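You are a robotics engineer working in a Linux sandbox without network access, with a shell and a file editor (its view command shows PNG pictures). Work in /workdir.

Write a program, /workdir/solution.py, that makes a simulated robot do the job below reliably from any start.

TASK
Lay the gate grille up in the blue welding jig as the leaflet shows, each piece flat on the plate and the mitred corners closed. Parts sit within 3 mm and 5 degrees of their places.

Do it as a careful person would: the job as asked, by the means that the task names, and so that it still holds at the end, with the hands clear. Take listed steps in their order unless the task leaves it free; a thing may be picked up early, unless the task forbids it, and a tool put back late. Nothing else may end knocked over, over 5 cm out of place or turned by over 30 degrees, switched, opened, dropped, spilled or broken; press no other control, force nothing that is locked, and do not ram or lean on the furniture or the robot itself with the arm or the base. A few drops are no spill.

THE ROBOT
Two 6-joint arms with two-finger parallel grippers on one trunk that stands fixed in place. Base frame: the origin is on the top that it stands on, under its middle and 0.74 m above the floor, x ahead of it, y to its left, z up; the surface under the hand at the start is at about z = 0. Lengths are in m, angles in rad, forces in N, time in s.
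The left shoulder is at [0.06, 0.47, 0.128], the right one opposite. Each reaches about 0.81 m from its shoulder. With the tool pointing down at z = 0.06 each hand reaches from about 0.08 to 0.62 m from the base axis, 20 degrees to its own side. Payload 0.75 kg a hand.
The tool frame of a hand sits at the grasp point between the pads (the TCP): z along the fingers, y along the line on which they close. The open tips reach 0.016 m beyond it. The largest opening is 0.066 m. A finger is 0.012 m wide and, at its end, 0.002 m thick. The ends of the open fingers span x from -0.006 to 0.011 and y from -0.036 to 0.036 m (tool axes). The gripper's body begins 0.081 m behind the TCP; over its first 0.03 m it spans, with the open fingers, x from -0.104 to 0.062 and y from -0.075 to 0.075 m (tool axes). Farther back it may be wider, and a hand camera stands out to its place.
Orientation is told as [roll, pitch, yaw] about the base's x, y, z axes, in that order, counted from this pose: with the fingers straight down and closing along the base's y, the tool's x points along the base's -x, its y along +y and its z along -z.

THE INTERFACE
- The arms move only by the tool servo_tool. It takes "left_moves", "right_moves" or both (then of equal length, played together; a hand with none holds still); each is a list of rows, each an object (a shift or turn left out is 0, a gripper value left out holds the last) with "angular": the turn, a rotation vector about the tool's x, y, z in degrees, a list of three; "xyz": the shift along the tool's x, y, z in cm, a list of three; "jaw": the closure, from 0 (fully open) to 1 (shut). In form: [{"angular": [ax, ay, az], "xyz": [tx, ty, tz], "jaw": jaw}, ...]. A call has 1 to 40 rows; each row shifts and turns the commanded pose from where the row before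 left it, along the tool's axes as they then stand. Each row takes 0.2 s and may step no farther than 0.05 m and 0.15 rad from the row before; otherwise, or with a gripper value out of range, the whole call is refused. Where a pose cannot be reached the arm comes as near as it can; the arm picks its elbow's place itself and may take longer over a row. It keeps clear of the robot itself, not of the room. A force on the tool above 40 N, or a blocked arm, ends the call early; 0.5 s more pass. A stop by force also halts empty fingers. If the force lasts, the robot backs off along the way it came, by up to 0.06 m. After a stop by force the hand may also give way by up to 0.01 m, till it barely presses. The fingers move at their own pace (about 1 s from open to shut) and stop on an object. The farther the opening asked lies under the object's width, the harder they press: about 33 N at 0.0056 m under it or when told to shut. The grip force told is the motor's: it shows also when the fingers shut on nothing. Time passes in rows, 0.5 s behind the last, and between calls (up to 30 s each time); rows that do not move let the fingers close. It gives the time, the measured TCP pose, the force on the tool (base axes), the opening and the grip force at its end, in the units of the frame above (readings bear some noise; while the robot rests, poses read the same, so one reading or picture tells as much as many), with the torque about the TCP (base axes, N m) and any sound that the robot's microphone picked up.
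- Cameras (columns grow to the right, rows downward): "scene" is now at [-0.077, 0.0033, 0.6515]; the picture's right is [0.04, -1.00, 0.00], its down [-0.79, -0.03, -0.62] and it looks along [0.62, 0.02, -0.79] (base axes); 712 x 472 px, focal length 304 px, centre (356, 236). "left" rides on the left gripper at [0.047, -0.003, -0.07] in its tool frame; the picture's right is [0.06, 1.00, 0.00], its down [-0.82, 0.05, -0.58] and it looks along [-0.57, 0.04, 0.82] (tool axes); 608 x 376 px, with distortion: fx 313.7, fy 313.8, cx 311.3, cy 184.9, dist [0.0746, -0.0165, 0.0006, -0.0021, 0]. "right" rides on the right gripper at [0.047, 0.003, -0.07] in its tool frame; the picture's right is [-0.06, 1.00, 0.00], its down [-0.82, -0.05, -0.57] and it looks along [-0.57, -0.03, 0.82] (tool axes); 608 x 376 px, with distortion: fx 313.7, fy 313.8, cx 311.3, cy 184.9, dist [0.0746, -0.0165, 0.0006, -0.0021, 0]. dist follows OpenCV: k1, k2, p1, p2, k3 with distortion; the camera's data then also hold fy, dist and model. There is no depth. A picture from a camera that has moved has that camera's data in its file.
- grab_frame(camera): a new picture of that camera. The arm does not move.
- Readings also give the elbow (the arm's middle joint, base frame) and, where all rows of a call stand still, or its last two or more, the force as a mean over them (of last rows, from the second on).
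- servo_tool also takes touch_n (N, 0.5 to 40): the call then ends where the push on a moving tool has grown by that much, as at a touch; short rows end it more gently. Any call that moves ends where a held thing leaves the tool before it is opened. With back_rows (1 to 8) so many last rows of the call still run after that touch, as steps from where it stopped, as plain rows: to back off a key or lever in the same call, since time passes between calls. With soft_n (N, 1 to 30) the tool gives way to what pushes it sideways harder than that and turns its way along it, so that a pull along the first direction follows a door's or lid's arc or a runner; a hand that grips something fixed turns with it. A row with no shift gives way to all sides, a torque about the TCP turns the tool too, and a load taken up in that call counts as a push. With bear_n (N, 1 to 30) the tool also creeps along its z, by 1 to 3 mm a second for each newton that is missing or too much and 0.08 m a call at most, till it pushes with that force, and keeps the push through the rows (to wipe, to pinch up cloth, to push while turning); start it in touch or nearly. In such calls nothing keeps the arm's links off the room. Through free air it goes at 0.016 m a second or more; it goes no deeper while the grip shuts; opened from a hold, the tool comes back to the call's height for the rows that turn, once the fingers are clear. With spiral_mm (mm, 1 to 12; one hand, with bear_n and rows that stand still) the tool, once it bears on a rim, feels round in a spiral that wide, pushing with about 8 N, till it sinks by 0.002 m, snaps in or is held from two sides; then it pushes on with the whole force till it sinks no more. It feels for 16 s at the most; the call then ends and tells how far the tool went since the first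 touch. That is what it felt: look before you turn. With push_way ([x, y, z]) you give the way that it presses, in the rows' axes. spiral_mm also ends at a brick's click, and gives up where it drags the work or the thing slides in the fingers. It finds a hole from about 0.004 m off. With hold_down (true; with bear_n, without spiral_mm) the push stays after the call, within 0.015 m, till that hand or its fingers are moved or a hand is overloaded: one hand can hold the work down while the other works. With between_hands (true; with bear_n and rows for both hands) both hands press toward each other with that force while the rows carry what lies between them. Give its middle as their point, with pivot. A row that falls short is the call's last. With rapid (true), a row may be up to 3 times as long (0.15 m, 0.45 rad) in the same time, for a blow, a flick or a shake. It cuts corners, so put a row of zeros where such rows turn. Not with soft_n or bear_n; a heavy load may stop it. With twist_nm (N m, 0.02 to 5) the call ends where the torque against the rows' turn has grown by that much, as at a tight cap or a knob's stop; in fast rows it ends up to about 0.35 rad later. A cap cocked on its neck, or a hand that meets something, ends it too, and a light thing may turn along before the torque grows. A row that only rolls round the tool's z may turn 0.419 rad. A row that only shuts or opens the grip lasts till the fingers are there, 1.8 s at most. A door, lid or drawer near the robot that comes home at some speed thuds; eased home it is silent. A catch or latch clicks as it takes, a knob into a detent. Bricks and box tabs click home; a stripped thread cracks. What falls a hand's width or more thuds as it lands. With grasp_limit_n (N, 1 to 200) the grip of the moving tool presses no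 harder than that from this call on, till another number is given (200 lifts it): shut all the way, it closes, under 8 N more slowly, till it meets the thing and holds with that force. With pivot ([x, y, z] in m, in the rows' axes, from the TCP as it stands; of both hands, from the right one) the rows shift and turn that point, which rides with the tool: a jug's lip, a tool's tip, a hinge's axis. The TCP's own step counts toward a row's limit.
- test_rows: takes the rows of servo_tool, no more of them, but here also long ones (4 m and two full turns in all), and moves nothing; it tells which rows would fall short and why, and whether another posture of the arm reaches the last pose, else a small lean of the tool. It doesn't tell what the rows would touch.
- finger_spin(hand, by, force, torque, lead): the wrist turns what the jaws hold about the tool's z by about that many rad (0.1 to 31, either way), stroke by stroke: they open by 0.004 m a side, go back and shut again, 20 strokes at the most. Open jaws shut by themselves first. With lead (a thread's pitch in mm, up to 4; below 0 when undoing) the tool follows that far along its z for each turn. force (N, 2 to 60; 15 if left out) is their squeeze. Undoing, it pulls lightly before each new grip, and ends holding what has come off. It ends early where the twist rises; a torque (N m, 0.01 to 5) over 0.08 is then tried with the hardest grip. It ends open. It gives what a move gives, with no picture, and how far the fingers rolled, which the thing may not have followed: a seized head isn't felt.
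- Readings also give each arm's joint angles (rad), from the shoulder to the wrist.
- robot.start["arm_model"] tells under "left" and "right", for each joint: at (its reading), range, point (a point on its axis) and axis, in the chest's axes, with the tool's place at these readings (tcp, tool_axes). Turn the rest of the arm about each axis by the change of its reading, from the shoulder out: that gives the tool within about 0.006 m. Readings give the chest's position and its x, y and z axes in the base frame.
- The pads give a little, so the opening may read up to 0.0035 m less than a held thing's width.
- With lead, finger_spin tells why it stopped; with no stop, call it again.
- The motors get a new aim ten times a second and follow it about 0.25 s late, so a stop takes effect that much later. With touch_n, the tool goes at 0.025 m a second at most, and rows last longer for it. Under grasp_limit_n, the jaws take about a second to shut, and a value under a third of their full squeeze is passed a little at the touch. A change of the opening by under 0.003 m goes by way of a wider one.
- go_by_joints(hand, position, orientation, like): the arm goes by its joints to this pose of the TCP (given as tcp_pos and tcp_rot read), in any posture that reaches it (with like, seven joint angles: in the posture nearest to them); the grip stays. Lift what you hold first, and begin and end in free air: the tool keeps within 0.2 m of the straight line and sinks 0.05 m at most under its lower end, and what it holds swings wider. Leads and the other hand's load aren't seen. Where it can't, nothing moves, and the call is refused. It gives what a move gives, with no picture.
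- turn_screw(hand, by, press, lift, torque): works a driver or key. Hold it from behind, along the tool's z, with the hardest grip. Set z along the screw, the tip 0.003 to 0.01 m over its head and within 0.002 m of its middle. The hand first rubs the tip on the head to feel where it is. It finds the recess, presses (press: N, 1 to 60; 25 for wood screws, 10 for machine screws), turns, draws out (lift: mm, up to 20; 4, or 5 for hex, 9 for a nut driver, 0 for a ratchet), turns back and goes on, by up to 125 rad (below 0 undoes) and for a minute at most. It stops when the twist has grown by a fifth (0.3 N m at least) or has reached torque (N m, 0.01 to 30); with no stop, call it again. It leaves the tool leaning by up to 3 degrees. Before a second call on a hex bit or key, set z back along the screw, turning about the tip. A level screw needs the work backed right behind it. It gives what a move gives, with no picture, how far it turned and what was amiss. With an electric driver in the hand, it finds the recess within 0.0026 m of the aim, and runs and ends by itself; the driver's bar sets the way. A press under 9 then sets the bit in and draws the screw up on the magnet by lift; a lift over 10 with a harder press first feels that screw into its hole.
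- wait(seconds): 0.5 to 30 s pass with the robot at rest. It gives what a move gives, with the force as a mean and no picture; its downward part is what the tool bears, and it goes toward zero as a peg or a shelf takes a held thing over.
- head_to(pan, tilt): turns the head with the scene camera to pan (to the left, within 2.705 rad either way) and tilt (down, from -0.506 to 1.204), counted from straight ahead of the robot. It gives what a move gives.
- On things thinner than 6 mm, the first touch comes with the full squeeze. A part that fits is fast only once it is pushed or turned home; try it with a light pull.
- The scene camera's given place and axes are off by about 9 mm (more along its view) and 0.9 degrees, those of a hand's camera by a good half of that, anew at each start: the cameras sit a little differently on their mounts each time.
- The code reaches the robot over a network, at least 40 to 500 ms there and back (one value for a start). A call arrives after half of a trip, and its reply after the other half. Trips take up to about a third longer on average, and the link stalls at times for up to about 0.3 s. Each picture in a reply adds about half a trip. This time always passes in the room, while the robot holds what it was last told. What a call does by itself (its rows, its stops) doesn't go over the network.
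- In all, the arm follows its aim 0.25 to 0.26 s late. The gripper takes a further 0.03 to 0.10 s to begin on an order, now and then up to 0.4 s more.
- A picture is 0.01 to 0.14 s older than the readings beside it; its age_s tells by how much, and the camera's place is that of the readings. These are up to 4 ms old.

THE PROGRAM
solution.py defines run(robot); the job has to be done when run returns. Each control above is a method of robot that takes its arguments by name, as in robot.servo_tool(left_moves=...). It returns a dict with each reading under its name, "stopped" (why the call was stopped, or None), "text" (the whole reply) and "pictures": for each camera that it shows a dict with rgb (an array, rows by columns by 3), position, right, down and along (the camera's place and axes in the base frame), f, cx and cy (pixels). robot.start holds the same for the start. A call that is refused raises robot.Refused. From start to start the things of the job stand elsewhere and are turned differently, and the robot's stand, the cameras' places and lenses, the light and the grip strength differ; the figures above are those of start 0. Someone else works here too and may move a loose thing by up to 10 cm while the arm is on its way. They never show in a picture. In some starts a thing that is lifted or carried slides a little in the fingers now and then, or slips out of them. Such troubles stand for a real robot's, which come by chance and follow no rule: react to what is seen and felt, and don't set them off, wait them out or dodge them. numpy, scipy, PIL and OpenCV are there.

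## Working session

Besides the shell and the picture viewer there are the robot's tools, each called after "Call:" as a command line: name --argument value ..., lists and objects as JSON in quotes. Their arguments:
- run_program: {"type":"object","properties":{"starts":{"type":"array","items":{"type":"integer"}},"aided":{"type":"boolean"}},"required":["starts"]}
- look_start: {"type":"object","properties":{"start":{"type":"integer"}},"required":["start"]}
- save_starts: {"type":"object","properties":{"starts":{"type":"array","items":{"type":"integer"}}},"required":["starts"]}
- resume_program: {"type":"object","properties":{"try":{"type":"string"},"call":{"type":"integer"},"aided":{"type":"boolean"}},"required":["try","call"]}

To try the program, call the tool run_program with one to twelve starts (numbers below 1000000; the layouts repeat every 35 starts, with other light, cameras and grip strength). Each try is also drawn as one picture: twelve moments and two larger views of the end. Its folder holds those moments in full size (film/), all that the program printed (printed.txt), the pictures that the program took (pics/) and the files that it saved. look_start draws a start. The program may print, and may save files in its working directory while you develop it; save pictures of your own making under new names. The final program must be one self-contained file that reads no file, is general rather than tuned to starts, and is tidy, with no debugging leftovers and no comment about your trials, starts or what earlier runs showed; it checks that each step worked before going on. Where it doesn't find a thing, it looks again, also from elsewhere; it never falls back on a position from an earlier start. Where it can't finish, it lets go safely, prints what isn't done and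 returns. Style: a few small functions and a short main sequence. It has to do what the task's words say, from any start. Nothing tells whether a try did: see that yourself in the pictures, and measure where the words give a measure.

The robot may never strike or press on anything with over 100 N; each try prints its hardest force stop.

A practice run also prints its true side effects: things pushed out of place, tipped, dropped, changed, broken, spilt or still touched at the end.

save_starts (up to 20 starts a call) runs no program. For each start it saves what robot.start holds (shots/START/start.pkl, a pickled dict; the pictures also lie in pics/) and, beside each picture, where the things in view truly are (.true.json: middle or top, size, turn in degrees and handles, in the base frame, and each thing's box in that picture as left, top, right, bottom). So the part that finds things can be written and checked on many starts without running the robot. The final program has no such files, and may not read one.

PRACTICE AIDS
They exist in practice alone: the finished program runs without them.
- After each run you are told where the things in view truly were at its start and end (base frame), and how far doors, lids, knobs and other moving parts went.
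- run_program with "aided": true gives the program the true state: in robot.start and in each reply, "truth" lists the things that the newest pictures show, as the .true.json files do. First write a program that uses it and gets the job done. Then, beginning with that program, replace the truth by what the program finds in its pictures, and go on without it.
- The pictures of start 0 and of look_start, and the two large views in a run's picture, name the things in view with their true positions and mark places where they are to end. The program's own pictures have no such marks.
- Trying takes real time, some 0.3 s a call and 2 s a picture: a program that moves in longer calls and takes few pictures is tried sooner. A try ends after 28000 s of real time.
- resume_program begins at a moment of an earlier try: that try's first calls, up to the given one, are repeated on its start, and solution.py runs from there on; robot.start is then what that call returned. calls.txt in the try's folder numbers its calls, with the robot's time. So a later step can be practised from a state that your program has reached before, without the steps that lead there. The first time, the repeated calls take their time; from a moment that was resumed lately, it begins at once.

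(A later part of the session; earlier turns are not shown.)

View /workdir/view/a.png

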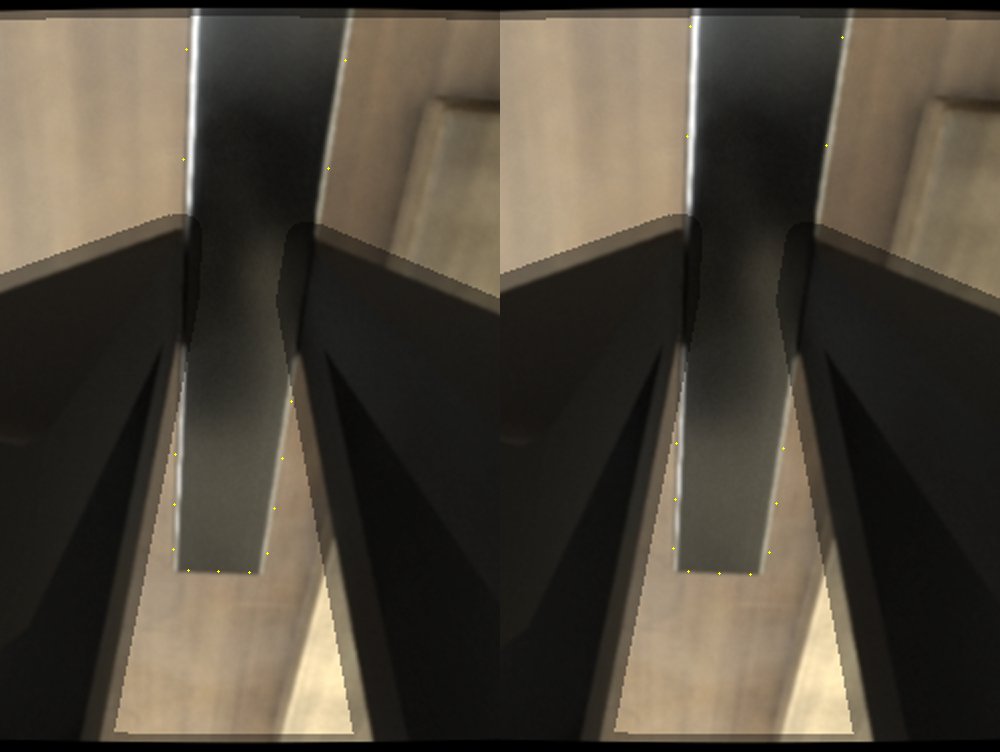

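```bash
cd /workdir && wc -l src/*.py && cat src/a_geometry.py src/b_vision.py
```

```text
  181 src/a_geometry.py
  194 src/b_vision.py
  137 src/c_find.py
   77 src/d_arm.py
  188 src/e_motion.py
  274 src/f_bench.py
  144 src/g_plan.py
  270 src/h_work.py
  104 src/z_log.py
 1569 total
"""Lays the gate grille up in the welding jig.

Poses are 4 x 4 matrices in the base frame; lengths are in metres, angles in radians.
"""
import collections
import contextlib
import functools
import itertools

import cv2
import numpy as np
from numpy.lib.stride_tricks import sliding_window_view
from numpy.linalg import inv, norm
from scipy.linalg import block_diag
from scipy.optimize import least_squares
from scipy.spatial import ConvexHull
from scipy.spatial.transform import Rotation

MM = 0.001


# ---------------------------------------------------------------- poses

def frame(shift=(0, 0, 0), turn=(0, 0, 0)):
    pose = np.eye(4)
    pose[:3, :3] = cv2.Rodrigues(np.array(turn, float))[0]
    pose[:3, 3] = shift
    return pose


def level(x=0.0, y=0.0, z=0.0, yaw=0.0):
    return frame((x, y, z), (0, 0, yaw))


def twist(six):
    return frame(six[:3], six[3:])


def between(a, b):
    """The shift and turn, in the axes of a, that lead from a to b."""
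    step = inv(a) @ b
    return np.r_[step[:3, 3], Rotation.from_matrix(step[:3, :3]).as_rotvec()]


def apply(pose, points):
    return points @ pose[:3, :3].T + pose[:3, 3]


def heading(pose):
    return np.arctan2(pose[1, 0], pose[0, 0])


def apart(a, b):
    return norm(a[:2, 3] - b[:2, 3])


def dot(a, b):
    return (a * b).sum(-1)


def unit(vectors):
    return vectors / (norm(vectors, axis=-1, keepdims=True) + 1e-12)


# ---------------------------------------------------------------- shapes (drawn in mm)

def box(xs, ys, zs):
    return np.array(list(itertools.product(xs, ys, zs)), float)


def prism(sides, levels, x=0.0, y=0.0, phase=0.0):
    """Corners of a regular prism whose levels are (radius, height)."""
    angles = phase + np.arange(sides) * 2 * np.pi / sides
    return np.array([(x + r * np.cos(a), y + r * np.sin(a), z) for r, z in levels for a in angles])


def sharp_edges(corners, bore=False):
    """(start, end, normal, normal) for each edge of a convex solid, or of an upright bore."""
    hull = ConvexHull(corners)
    normals = hull.equations[:, :3] * ((-1, -1, 1) if bore else 1)
    for face, (triangle, neighbours) in enumerate(zip(hull.simplices, hull.neighbors)):
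        for opposite, other in enumerate(neighbours):
            if other > face and normals[face] @ normals[other] < 0.95:
                yield *corners[np.delete(triangle, opposite)], normals[face], normals[other]


class Shape:
    """Convex solids, with points along the edges that a camera can see of them."""

    def __init__(self, solids, edges=None, spacing=5.0):
        self.solids = [solid * MM for solid in solids]
        self.corners = np.vstack(self.solids)
        self.hulls = [np.unique(ConvexHull(s).equations.round(6), axis=0) for s in self.solids]
        rows = []
        for a, b, first, second in edges or [e for s in solids for e in sharp_edges(s)]:
            count = round(min(norm(b - a), np.sqrt(25 * norm(b - a))) / spacing)
            rows += [(a + (b - a) * (i + 0.5) / count, unit(b - a), first, second)
                     for i in range(count)]
        rows = np.array(rows)
        self.points, self.tangents, self.faces = rows[:, 0] * MM, rows[:, 1], rows[:, 2:]
        self.zones, self.hollow = np.zeros(len(rows), int), False


class Piece(Shape):
    """One kind of piece: x along it, y across it, z up, with its places in the jig."""

    def __init__(self, name, body, turns, places, bore=None):
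        edges = list(sharp_edges(body)) + ([] if bore is None else list(sharp_edges(bore, True)))
        super().__init__([body], edges)
        self.name, self.hollow, self.turns = name, bore is not None, turns
        self.zones = 1 + np.sign(self.points[:, 0]).astype(int) * (abs(self.tangents[:, 0]) < 0.8)
        self.length, self.width, self.height = np.ptp(self.corners, axis=0)
        self.ends = np.array([(-0.5, 0, 0), (0.5, 0, 0)]) * self.length
        self.symmetries = np.array([level(yaw=2 * np.pi * i / turns) for i in range(turns)])
        self.places = [level(x * MM, y * MM, PLATE * MM + self.height / 2, np.radians(yaw))
                       for x, y, yaw in places]


def mitred(half):
    return np.vstack([box((-half, half), (10,), (-10, 10)),
                      box((20 - half, half - 20), (-10,), (-10, 10))])


def jig_solids():
    """The plate, the locators of the diamonds and rings, and the stops round the frame."""
    yield box((-134.4, 134.4), (-94.6, 94.6), (0, PLATE))
    profile = [(0.3, PLATE), (0.3, 20.5), (2.5, 23.3), (12, 23.3), (12, PLATE)]
    for j in (1, -1):
        yield prism(4, [(22.7, PLATE), (22.7, PLATE + 3.8), (20.3, PLATE + 6)], 0, 27.5 * j)
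        for i in (1, -1):
            yield prism(24, [(23.9, PLATE), (23.9, PLATE + 3.8), (22.7, PLATE + 6)], 71.5 * i, 27.5 * j)
            yield np.array([(i * (120 + d), j * 53.1 + e, z) for d, z in profile for e in (-10.7, 10.7)])
            yield np.array([(i * 95 + e, j * (76 + d), z) for d, z in profile for e in (-10.7, 10.7)])


def finger_outline(opening):
    """The flat outline that both fingers show to the hand's camera, counted from their tips."""
    outline = np.array([(13.6, 20.8, -43.4), (11.1, 15.4, -31), (4.9, 1.8, 0), (4.9, 0, 0),
                        (-4.9, 0, 0), (-19.8, 4.1, -41), (-30.2, 7, -69.7), (-30, 30, -60)])
    to_camera = np.array([0.45, 0, -0.9])
    solids, edges = [], []
    for mirror in np.array([(1, 1, 1), (1, -1, 1)]):
        corners = (outline + (0, opening / MM / 2, 0)) * mirror
        solids.append(corners)
        for a, b, out in ((1, 2, (0.1, 0, 0)), (3, 4, (0, -0.1, 0)), (4, 5, (0, -0.1, 0))):
            edges.append((corners[a], corners[b], mirror * out + to_camera, mirror * out - to_camera))
    return Shape(solids, edges, spacing=2.0)


@functools.cache
def hand_points(opening):
    """Points on the gripper, counted from its fingertips, each with the room that it needs."""
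    points = []
    for rise, side, across in itertools.product((0, 4, 8, 13, 20, 28, 40, 60), (1, -1), (-1, 0, 1)):
        half = opening / MM / 2
        points += [(across * max(6, 5 + 0.365 * rise), side * (half + 0.1 * rise), -rise, 0),
                   (across * max(6, 5 + 0.2 * rise), side * (half + 1.8 + 0.44 * rise), -rise, 0)]
    body = np.vstack([box(np.linspace(-108, 58, 6), np.linspace(-75, 75, 6), (-95, -150)),
                      box((30, 65), (-22, 22), (-75,)), box((-50, 50), (-50, 50), (-200, -260))])
    return np.vstack([points, np.c_[body, np.full(len(body), 8)]]) * MM


PLATE, BOARD_TOP = 12, 15
JIG = Shape(list(jig_solids()))
JIG_PLATE = Shape([next(jig_solids())], spacing=2)
BOARD = Shape([box((-130, 130), (-107.5, 107.5), (0, BOARD_TOP))], spacing=2)
LEAFLET = Shape([np.vstack([box((-93, 97), (-210, 210), (0,)), box((42,), (-210, 210), (274,))])],
                spacing=3)
ROOM = Shape([box((90, 500), (-2000, 2000), (-500, 2000)), box((-2000, 500), (-2000, 2000), (-500, 0))])
ARM_BASE = Shape([prism(8, [(115, 0), (115, 12)], phase=np.pi / 8), prism(12, [(62, 0), (62, 170)])])
POLE = Shape([prism(8, [(55, 0), (55, 30)]), prism(8, [(35, 0), (35, 700)])])
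RING = Piece("ring", prism(24, [(27.1, -10), (27.1, 10)]), 24,
             [(71.5 * i, 27.5 * j, 0) for i in (1, -1) for j in (1, -1)],
             bore=prism(24, [(25.2, -10), (25.2, 10)]))
DIAMOND = Piece("diamond", box((-19, 19), (-19, 19), (-10, 10)), 4,
                [(0, 27.5, 45), (0, -27.5, 45)], bore=box((-17, 17), (-17, 17), (-10, 10)))
BAR = Piece("bar", box((-54.5, 54.5), (-8, 8), (-8, 8)), 2, [(35.7, 0, 90), (-35.7, 0, 90)])
LONG_TUBE = Piece("long tube", mitred(119), 1, [(0, 65, 0), (0, -65, 180)])
SHORT_TUBE = Piece("short tube", mitred(75), 1, [(109, 0, -90), (-109, 0, 90)])
TUBES = (LONG_TUBE, SHORT_TUBE)
LEAFLET_ORDER = (RING, DIAMOND, BAR, *TUBES)


# ---------------------------------------------------------------- fitting shapes to pictures

DARK, BRIGHT, BLUE = np.array([(-1, 0, 0), (1, 0, 0), (0, 1, 0)])


def blur(image, sigma):
    return cv2.GaussianBlur(image, (0, 0), sigma)


def sample(image, pixels):
    pixels = np.clip(pixels, -9, 9999).astype(np.float32)
    return cv2.remap(image, pixels[..., 0], pixels[..., 1], cv2.INTER_LINEAR,
                     borderMode=cv2.BORDER_REPLICATE)


def hidden(points, eye, things):
    """Which points the things, given as (shape, pose), hide from the eye."""
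    covered = np.zeros(len(points), bool)
    for shape, pose in things:
        starts, end = apply(inv(pose), points), apply(inv(pose), eye)
        for hull in shape.hulls:
            pace = (end - starts) @ hull[:, :3].T + 1e-12
            crossing = -(starts @ hull[:, :3].T + hull[:, 3] + 0.2 * MM) / pace
            enters, leaves = np.where(pace < 0, crossing, 0).max(1, initial=0), np.where(pace > 0, crossing, 1)
            up_the_bore = shape.hollow & (enters == 0) & (abs(hull[leaves.argmin(1), 2]) > 0.9)
            covered |= (enters < leaves.min(1)) & ~up_the_bore
    return covered


class View:
    """A picture without distortion, as brightness, blueness and greenness in units of its grain."""

    def __init__(self, picture, pose):
        self.pose = pose
        self.lens = np.array([(picture["f"], 0, picture["cx"]),
                              (0, picture.get("fy", picture["f"]), picture["cy"]), (0, 0, 1)])
        rgb = np.asarray(picture["rgb"], np.float32)
        source = np.dstack(cv2.initUndistortRectifyMap(
            self.lens, np.array(picture.get("dist", [0.0] * 5)), None, self.lens,
            rgb.shape[1::-1], cv2.CV_32FC1))
        red, green, blue = np.moveaxis(np.log(sample(blur(rgb, 0.6), source) + 25), 2, 0)
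        self.tones = np.dstack([(red + green + blue) / 3, blur(blue - red, 0.6),
                                blur(green - (red + blue) / 2, 0.6)])
        steps = np.hypot(*np.gradient(self.tones, axis=(0, 1)))
        self.grain = 2 * np.median(steps[::3, ::3], axis=(0, 1)) + np.float32(0.002)
        self.clear = ((source > 1) & (source < np.array(rgb.shape[1::-1]) - 2)).all(2).astype(np.uint8)
        self.clear = cv2.erode(self.clear, np.ones((7, 7)), borderValue=0)

    def project(self, points):
        rays = apply(inv(self.pose), points) @ self.lens.T
        return rays[..., :2] / np.maximum(rays[..., 2:], 0.005)

    def blank(self, shape, pose, margin=7):
        """Leaves out the part of the picture that a shape covers."""
        for solid in shape.solids:
            outline = cv2.convexHull(self.project(apply(pose, solid)).astype(np.int32))
            cv2.fillConvexPoly(self.clear, outline, 0)
            cv2.polylines(self.clear, [outline], True, 0, 2 * margin)

    def sees(self, points):
        return sample(self.clear, self.project(points)[None])[0] > 0

    def facing(self, shape, pose):
        """For each edge point, how many of its two faces look toward the camera."""
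        rays = apply(inv(pose), self.pose[:3, 3]) - shape.points
        return (np.einsum("nfk,nk->nf", shape.faces, rays) > 0).sum(1)

    def edges(self, shape, pose, reach, tint=None, others=()):
        """Looks across each visible edge point for the picture's edge, up to reach pixels away.

        Gives the points' numbers, how the pose moves them across their edge, and the found edges'
        offsets and strengths. With a tint it takes only the outline, where that tint ends.
        """
        facing, points = self.facing(shape, pose), apply(pose, shape.points)
        index = np.flatnonzero((facing > 0 if tint is None else facing == 1) & self.sees(points))
        index = index[~hidden(points[index], self.pose[:3, 3],
                              list(others) + [(shape, pose)] * (shape is JIG))]
        if not len(index):
            return index, np.zeros((0, 6)), np.zeros(0), np.zeros(0)
        pixels = self.project(points[index])
        slopes = np.stack([self.project(points[index] + 1e-5 * axis) - pixels
                           for axis in pose[:3, :3].T], 1) / 1e-5
        along = unit(np.einsum("nk,nkp->np", shape.tangents[index], slopes))
        across = along[:, ::-1] * (1, -1)
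        across *= np.sign(np.einsum("nk,nkp,np->n", shape.faces[index].sum(1), slopes, across))[:, None]
        pull = np.einsum("nkp,np->nk", slopes, across)
        steps = np.arange(-reach - 1.5, reach + 1.51, 0.25)
        line = pixels[:, None] + steps[:, None] * across[:, None]
        tones = sum(sample(self.tones, line + side * along[:, None]) for side in (-2, 0, 2)) / 3
        change, steps = (tones[:, :-8] - tones[:, 8:]) / self.grain, steps[5:-5]
        change = norm(change, axis=2) if tint is None else np.maximum(change @ tint, 0)
        peak = (change[:, 1:-1] >= change[:, :-2]) & (change[:, 1:-1] >= change[:, 2:])
        change = change[:, 1:-1]
        best = (peak * change * np.exp(-(steps / reach) ** 2)).argmax(1)
        strength = (peak * change)[np.arange(len(best)), best]
        crest = np.maximum(change - 0.8 * strength[:, None], 0) * (abs(steps - steps[best, None]) < 1.6)
        offset = crest @ steps / (crest.sum(1) + 1e-9)
        return index, np.c_[pull, np.cross(shape.points[index], pull)], offset, strength

    def onto_plane(self, points, height):
        """Where the rays through these points meet a level plane."""
        rays = points - self.pose[:3, 3]
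        return (self.pose[:3, 3] + rays * (height - self.pose[2, 3]) / rays[:, 2:])[:, :2]

    def edge_maps(self, middle, cells, step, tint=None):
        """For 16 directions, how edge-like each cell of a level grid around the middle looks."""
        line = np.arange(-cells, cells + 1) * step
        pixels = self.project(middle + np.stack(np.meshgrid(line, line, 0, indexing="ij"), -1)[:, :, 0])
        zoom = max(1, norm(pixels[cells, cells] - pixels[cells + 1, cells + 1]) / 1.4)
        tones = sample(blur(self.tones, 0.4 * zoom), pixels) / self.grain
        slope_x, slope_y = 2 * np.array(np.gradient(tones, axis=(0, 1)))
        changes = np.array([slope_x * np.cos(a) + slope_y * np.sin(a)
                            for a in np.arange(8, dtype=np.float32) * np.pi / 8])
        if tint is None:
            changes = np.tile(np.sqrt(np.einsum("...k,...k", changes, changes)), (2, 1, 1))
        else:
            changes = np.concatenate([-changes @ tint, changes @ tint])
        maps = belief(np.maximum(changes - abs(np.roll(changes, 4, 0)), 0))
        return np.where(sample(self.clear, pixels), 255 * maps, 40).astype(np.uint8)


def belief(strength):
    """How surely a change of tone, in units of grain, is the edge of a thing."""
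    return strength ** 2 / (strength ** 2 + 25)


def edge_worth(shape, pose):
    """A piece's sides mirror the table, so the edges of its top count most."""
    upper = (shape.faces @ pose[2, :3]).max(1) > 0.75
    return np.where(upper | (not isinstance(shape, Piece)), 1, 0.25).astype(np.float32)


def fit(views, shape, guess, spread, reaches, tint=None, others=()):
    """Draws a shape onto the edges in the views, from coarse to fine.

    The spread tells how far the guess may be off, along and about its own axes; each view may
    also be a little off by itself. Gives the pose and the share of the edges that were found,
    which is low if any zone of the shape, such as one end of a piece, is missing.
    """
    pose, slack = guess, np.zeros((len(views), 3))
    prior = np.r_[spread, np.full(slack.size, 0.7 * MM if len(views) > 1 else 1e-6)] ** -2.0
    for reach in reaches:
        seen = [view.edges(shape, pose @ frame(shift), reach, tint, others)
                for view, shift in zip(views, slack)]
        index, pulls, offsets, strengths = map(np.concatenate, zip(*seen))
        rows = np.c_[pulls, block_diag(*[pull[:, :3] for _, pull, _, _ in seen])]
        worth = edge_worth(shape, pose)[index]
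        so_far, step, scale = np.r_[between(guess, pose), slack.ravel()], 0 * prior, reach / 3
        for _ in range(6):
            weight = worth * belief(strengths) / (1 + ((offsets - rows @ step) / scale) ** 2) / reach ** 2
            step = np.linalg.solve(rows.T * weight @ rows + np.diag(prior),
                                   rows.T * weight @ offsets - prior * so_far)
        pose, slack = pose @ twist(step[:6]), slack + step[6:].reshape(-1, 3)
    found = worth * belief(strengths) * np.exp(-0.5 * (offsets - rows @ step) ** 2)
    shown, found = (np.bincount(shape.zones[index], amount, 1) for amount in (worth, found))
    shares = (found + 0.1) / (shown + 0.5)
    return pose, np.exp(np.average(np.log(shares), weights=np.clip(shown, 0.01, 3)))


def template(view, shape, pose, height, tint):
    """A shape's visible edge points as the view casts them on a level plane, and their directions."""
    worth = edge_worth(shape, pose)
    faces = shape.faces @ pose[:3, :3].T
    index = np.flatnonzero((view.facing(shape, pose) > 0) & ((faces[..., 2].max(1) > 0.75) | (tint is None)))
    points = apply(pose, shape.points[index])
    flat = view.onto_plane(points, height)
    along = view.onto_plane(points + MM * shape.tangents[index] @ pose[:3, :3].T, height) - flat
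    across = along[:, ::-1] * (1, -1)
    across *= np.where((across * faces[index].sum(1)[:, :2]).sum(1) < 0, -1, 1)[:, None]
    ways = np.rint(np.arctan2(across[:, 1], across[:, 0]) * 8 / np.pi).astype(int)
    weights = worth[index] * (shape.zones[index] == np.arange(shape.zones.max() + 1)[:, None])
    return flat, ways, weights / (weights.sum(1, keepdims=True) + 1e-6)


def scan(views, shape, poses, middle, reach, step, tint=None):
    """Slides each pose over the table within reach of the middle; gives (score, pose), best first."""
    half, margin = round(reach / step), round((1.5 * abs(shape.corners).max() + 0.03) / step)
    windows = [sliding_window_view(view.edge_maps(middle, half + margin, step, tint),
                                   (2 * half + 1,) * 2, axis=(1, 2)) for view in views]
    scores = []
    for pose in level(*middle[:2]) @ poses:
        shares = 0
        for view, window in zip(views, windows):
            flat, ways, weights = template(view, shape, pose, middle[2], tint)
            rows, columns = np.clip(np.rint((flat - middle[:2]) / step) + margin, 0, 2 * margin).astype(int).T
            shares = shares + np.tensordot(weights, window[ways, rows, columns], 1) / (255 * len(views))
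        scores.append(np.prod(shares + 0.05, axis=0))
    scores = np.array(scores)
    peaks = np.argwhere((scores == cv2.dilate(scores.max(0), np.ones((5, 5))))
                        | (scores == scores.max((1, 2), keepdims=True)))
    return [(scores[k, i, j] ** (1 / len(shares)), level(*middle[:2] + step * (np.array([i, j]) - half)) @ poses[k])
            for k, i, j in peaks[np.argsort(-scores[tuple(peaks.T)])[:100]]]
```

```bash
cd /workdir && cat src/c_find.py src/d_arm.py
```

```text
# ---------------------------------------------------------------- finding things

PANS = (0.0, 0.3, -0.3)
SEEN, CLEAR = 0.48, 0.58  # the shares of its edges by which a piece counts as seen, and as beyond doubt


def best_of(fits):
    return max(fits, key=lambda result: result[1])


def find_flat(view, shape, tint, count=1):
    """The clearest places, anywhere on the table, of a flat thing that stands out by a tint."""
    turns = np.array([level(yaw=yaw) for yaw in np.arange(0, np.pi, 0.05)])
    poses = []
    for score, pose in scan([view], shape, turns, np.array([0.3, 0, 0.014]), 0.65, 0.006, tint):
        if score > 0.3 and all(apart(pose, other) > 0.2 for other in poses):
            poses.append(pose)
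    return [fit([view], shape, pose, [0.02, 0.02, 1e-4, 1e-4, 1e-4, 0.1], (4, 3, 2, 1), tint)[0]
            for pose in poses[:count]]


def find_leaflet(view):
    fits = [fit([view], LEAFLET, level(x, y), [0.1, 0.1, 0.002, 0.005, 0.005, 0.1], (30, 20, 12, 6, 3, 2), BRIGHT)
            for x in (0.45, 0.55, 0.65) for y in np.arange(-0.3, 0.31, 0.1)]
    return best_of(fits)[0]


def find_jig(view, guess):
    """The jig's pose in a view that may be far off, and the share of its edges that were found."""
    rough, _ = fit([view], JIG_PLATE, guess, [0.05] * 3 + [0.15] * 3, (60, 45, 30, 20, 12, 8, 5), BLUE)
    return best_of(fit([view], JIG, start, [0.01] * 3 + [0.04] * 3, coarse + (8, 5, 3, 2, 1.5, 1.5))
                   for start in (guess, rough) for coarse in ((), (25, 18, 12)))


def sight_jig(view, guess, others):
    """The same in a view that is nearly right."""
    return fit([view], JIG, guess, [0.002] * 3 + [0.008] * 3, (10, 6, 4, 3, 2, 1.5), others=others)


def refit_board(views, guess, others):
    hits = scan(views, BOARD, [level(yaw=heading(guess))], guess[:3, 3] + (0, 0, BOARD_TOP * MM), 0.014, MM)
    _, start = max(hits, key=lambda hit: hit[0] - apart(hit[1], guess))
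    pose, found = fit(views, BOARD, start, [0.003, 0.003, 0.002, 1e-3, 1e-3, 0.005], (4, 3, 2), others=others)
    return level(*pose[:2, 3], 0, heading(pose)) if found > 0.4 else guess


def resting(piece, turn, floor):
    """The piece, turned so, with its lowest corner at the height of the floor."""
    return level(z=floor - apply(turn, piece.corners)[:, 2].min()) @ turn


def postures(piece, yaws, floors, leans):
    """Ways in which a piece may lie: flat on a floor, leaning from the first onto an edge, or,
    at the heights beyond the first two, with an edge down in a gap."""
    rolls = (0, np.pi / 2, -np.pi / 2) if piece in TUBES else (0,)
    ways = np.arange(0, 2 * np.pi, np.pi / 4) if piece.hollow else (np.pi / 2, -np.pi / 2)
    slope = BOARD_TOP * MM / piece.length
    poses = []
    for yaw, roll in itertools.product(yaws, rolls):
        turn = level(yaw=yaw) @ frame(turn=(roll, 0, 0))
        poses += [resting(piece, turn, floor) for floor in floors]
        poses += [resting(piece, frame(turn=slope * lean * level(yaw=yaw + way)[:3, 0]) @ turn, floors[0])
                  for lean in leans for way in ways]
        if not piece.hollow and roll <= 0:
            poses += [resting(piece, turn @ frame(turn=(np.pi / 4, 0, 0)), floor) for floor in floors[2:]]
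    return np.array(poses)


def all_yaws(piece, step):
    count = int(np.ceil(np.pi * piece.length / piece.turns / step / 2)) if piece is not RING else 1
    return np.arange(count) * 2 * np.pi / piece.turns / count


def distance_to(points, things):
    """How far each point lies outside the nearest of the things, given as (shape, pose)."""
    nearest = np.full(len(points), 1.0)
    for shape, pose in things:
        local = apply(inv(pose), points)
        close = ((local > shape.corners.min(0) - 0.04) & (local < shape.corners.max(0) + 0.04)).all(1)
        for hull in shape.hulls if close.any() else ():
            nearest[close] = np.minimum(nearest[close], (local[close] @ hull[:, :3].T + hull[:, 3]).max(1))
    return nearest


def overlaps(piece, pose, things):
    core = np.vstack([piece.points * 0.8, piece.points * 0.3])
    return (distance_to(apply(pose, core), things) < 0).mean() > 0.1


def candidates(view, pieces, tint, known):
    """Where the scene picture may show such pieces, apart from known things, best first."""
    rated = []
    for piece in pieces:
        step = 0.002 if piece.hollow else 0.003
        poses = postures(piece, all_yaws(piece, 0.003), [0.005], [1.3] * (piece.turns > 1))
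        hits = [hit for x in (0.12, 0.45) for y in np.arange(-0.66, 0.7, 0.33)
                for hit in scan([view], piece, poses, np.array([x, y, 0.027]), 0.165, step, tint)]
        rated += [(score, piece, pose) for score, pose in hits]
    chosen = []
    for score, piece, pose in sorted(rated, key=lambda hit: -hit[0]):
        if score > 0.27 and not overlaps(piece, pose, known + chosen):
            chosen.append((piece, pose))
            yield piece, pose


def refine(views, piece, guess, others):
    pose, found = fit(views, piece, guess, [0.004] * 3 + [0.15] * 3, (6, 4, 3, 2, 2), others=others)
    return pose, 0 if overlaps(piece, pose, others) else found


def locate(views, piece, guess, reach, floors, others):
    """The best fit of a piece near a guess, however it leans; far from it, however it is turned too."""
    step = 0.0015 if reach <= 0.05 else 0.0025
    yaws = all_yaws(piece, 0.8 * step)
    if reach <= 0.05 and not piece.hollow:
        yaws = yaws[abs(np.sin(yaws - heading(guess))) < 0.025 / piece.length]
    hits = scan(views, piece, postures(piece, yaws, floors, (1.1, 1.5, 1.9)), np.r_[guess[:2, 3], 0.028], reach, step)
    starts = itertools.islice((pose for _, pose in hits if not overlaps(piece, pose, others)), 8)
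    return best_of([(guess, 0)] + [refine(views, piece, pose, others) for pose in starts])


def uprights(pose):
    """The quarter turn about a piece's length after which its z points up the most."""
    return max((frame(turn=(i * np.pi / 2, 0, 0)) for i in range(4)), key=lambda roll: (pose @ roll)[2, 2])


def levelled(views, piece, pose, others, in_jig):
    """The pose fitted once more as lying flat, and on the jig's plate, if it nearly seems to."""
    upright, height = pose @ uprights(pose), piece.places[0][2, 3] - 0.3 * MM
    if (abs(upright[2, :2]) * (piece.length, piece.width) > (0.0025 + 0.008 * piece.length, 0.003)).any():
        return pose
    on_plate = in_jig and abs(pose[2, 3] - height) < 0.0025
    flat = level(*pose[:2, 3], height if on_plate else pose[2, 3], heading(upright)) @ inv(uprights(pose))
    up = abs(flat[2, :3])
    return fit(views, piece, flat, np.r_[0.003 * (1 - on_plate * up), 0.1 * up] + 1e-5, (3, 2, 2), others=others)[0]


# ---------------------------------------------------------------- the arms' geometry

SHOULDER = {"left": np.array([0.06, 0.47, 0.128]), "right": np.array([0.06, -0.47, 0.128])}
UPPER_ARM, FOREARM, HAND = 0.3058, 0.3, 0.2
DOWN = frame(turn=(0, np.pi, 0))
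TIPS = frame((4.4 * MM, 0, 14.5 * MM))


def forward(side, joints):
    """The TCP's pose at these joint angles."""
    waist, shoulder, elbow, roll, pitch, spin = joints
    return (frame(SHOULDER[side], (0, 0, waist)) @ frame(turn=(0, shoulder, 0))
            @ frame((0, 0, UPPER_ARM), (0, elbow, 0)) @ level(z=FOREARM, yaw=roll)
            @ frame(turn=(0, pitch, 0)) @ level(z=HAND, yaw=spin))


def inverse(side, tcp):
    """The joint angles for one or many poses of the TCP; out of reach, the elbow is straight."""
    tool_x, tool_y, tool_z, position = np.moveaxis(tcp[..., :3, :], -1, 0)
    x, y, z = np.moveaxis(position - HAND * tool_z - SHOULDER[side], -1, 0)
    bend = (x * x + y * y + z * z - UPPER_ARM ** 2 - FOREARM ** 2) / (2 * UPPER_ARM * FOREARM)
    waist, elbow = np.arctan2(y, x), np.arccos(np.clip(bend, -1, 1))
    shoulder = (np.arctan2(np.hypot(x, y), z)
                - np.arctan2(FOREARM * np.sin(elbow), UPPER_ARM + FOREARM * np.cos(elbow)))
    hinge = np.stack([-np.sin(waist), np.cos(waist), 0 * waist], -1)
    along, under = (np.stack([np.cos(waist) * np.sin(slope), np.sin(waist) * np.sin(slope), np.cos(slope)], -1)
                    for slope in (shoulder + elbow, shoulder + elbow + np.pi / 2))
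    return np.stack([waist, shoulder, elbow,
                     np.arctan2(dot(hinge, tool_z), dot(under, tool_z)),
                     np.arccos(np.clip(dot(along, tool_z), -1, 1)),
                     np.arctan2(dot(along, tool_y), -dot(along, tool_x))], -1)


def read_tcp(reply, side):
    turn = Rotation.from_euler("xyz", reply[side + "_tcp_rot"]).as_rotvec()
    return frame(reply[side + "_tcp_pos"], turn) @ DOWN


def read_camera(picture):
    axes = np.array([picture["right"], picture["down"], picture["along"]]).T
    return frame(picture["position"], Rotation.from_matrix(axes).as_rotvec())


class Calibration:
    """Where the fingertips truly are for a given reading, learnt from sightings of the jig."""

    SPREAD = np.r_[np.radians([1.2, 0.7, 0.7, 2.5, 2.5, 2.5]),
                   0.015, 0.015, 0.004, np.radians([0.4, 0.4, 0.1]),
                   [1.5 * MM] * 3, np.radians([0.4] * 3)]

    def __init__(self, side):
        self.side, self.errors, self.sightings = side, np.zeros(18), []

    def tips(self, joints, errors=None):
        offsets, base, hand = np.split(self.errors if errors is None else errors, 3)
        shoulder = frame(SHOULDER[self.side])
        return (shoulder @ twist(base) @ inv(shoulder) @ forward(self.side, joints + offsets)
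                @ TIPS @ twist(hand))

    def joints(self, tips):
        offsets, base, hand = np.split(self.errors, 3)
        shoulder = frame(SHOULDER[self.side])
        tcp = shoulder @ inv(shoulder @ twist(base)) @ tips @ inv(TIPS @ twist(hand))
        return inverse(self.side, tcp) - offsets

    def learn(self, joints, tips):
        self.sightings = self.sightings[:5] + self.sightings[5:][-11:] + [(joints, tips)]
        noise = np.r_[[0.5 * MM] * 3, [0.003] * 3]

        def misfit(scaled):
            misses = [between(self.tips(q, scaled * self.SPREAD), seen) / noise
                      for q, seen in self.sightings]
            return np.r_[scaled, np.ravel(misses)]
        result = least_squares(misfit, self.errors / self.SPREAD, loss="soft_l1", f_scale=2, max_nfev=20)
        self.errors = result.x * self.SPREAD
```

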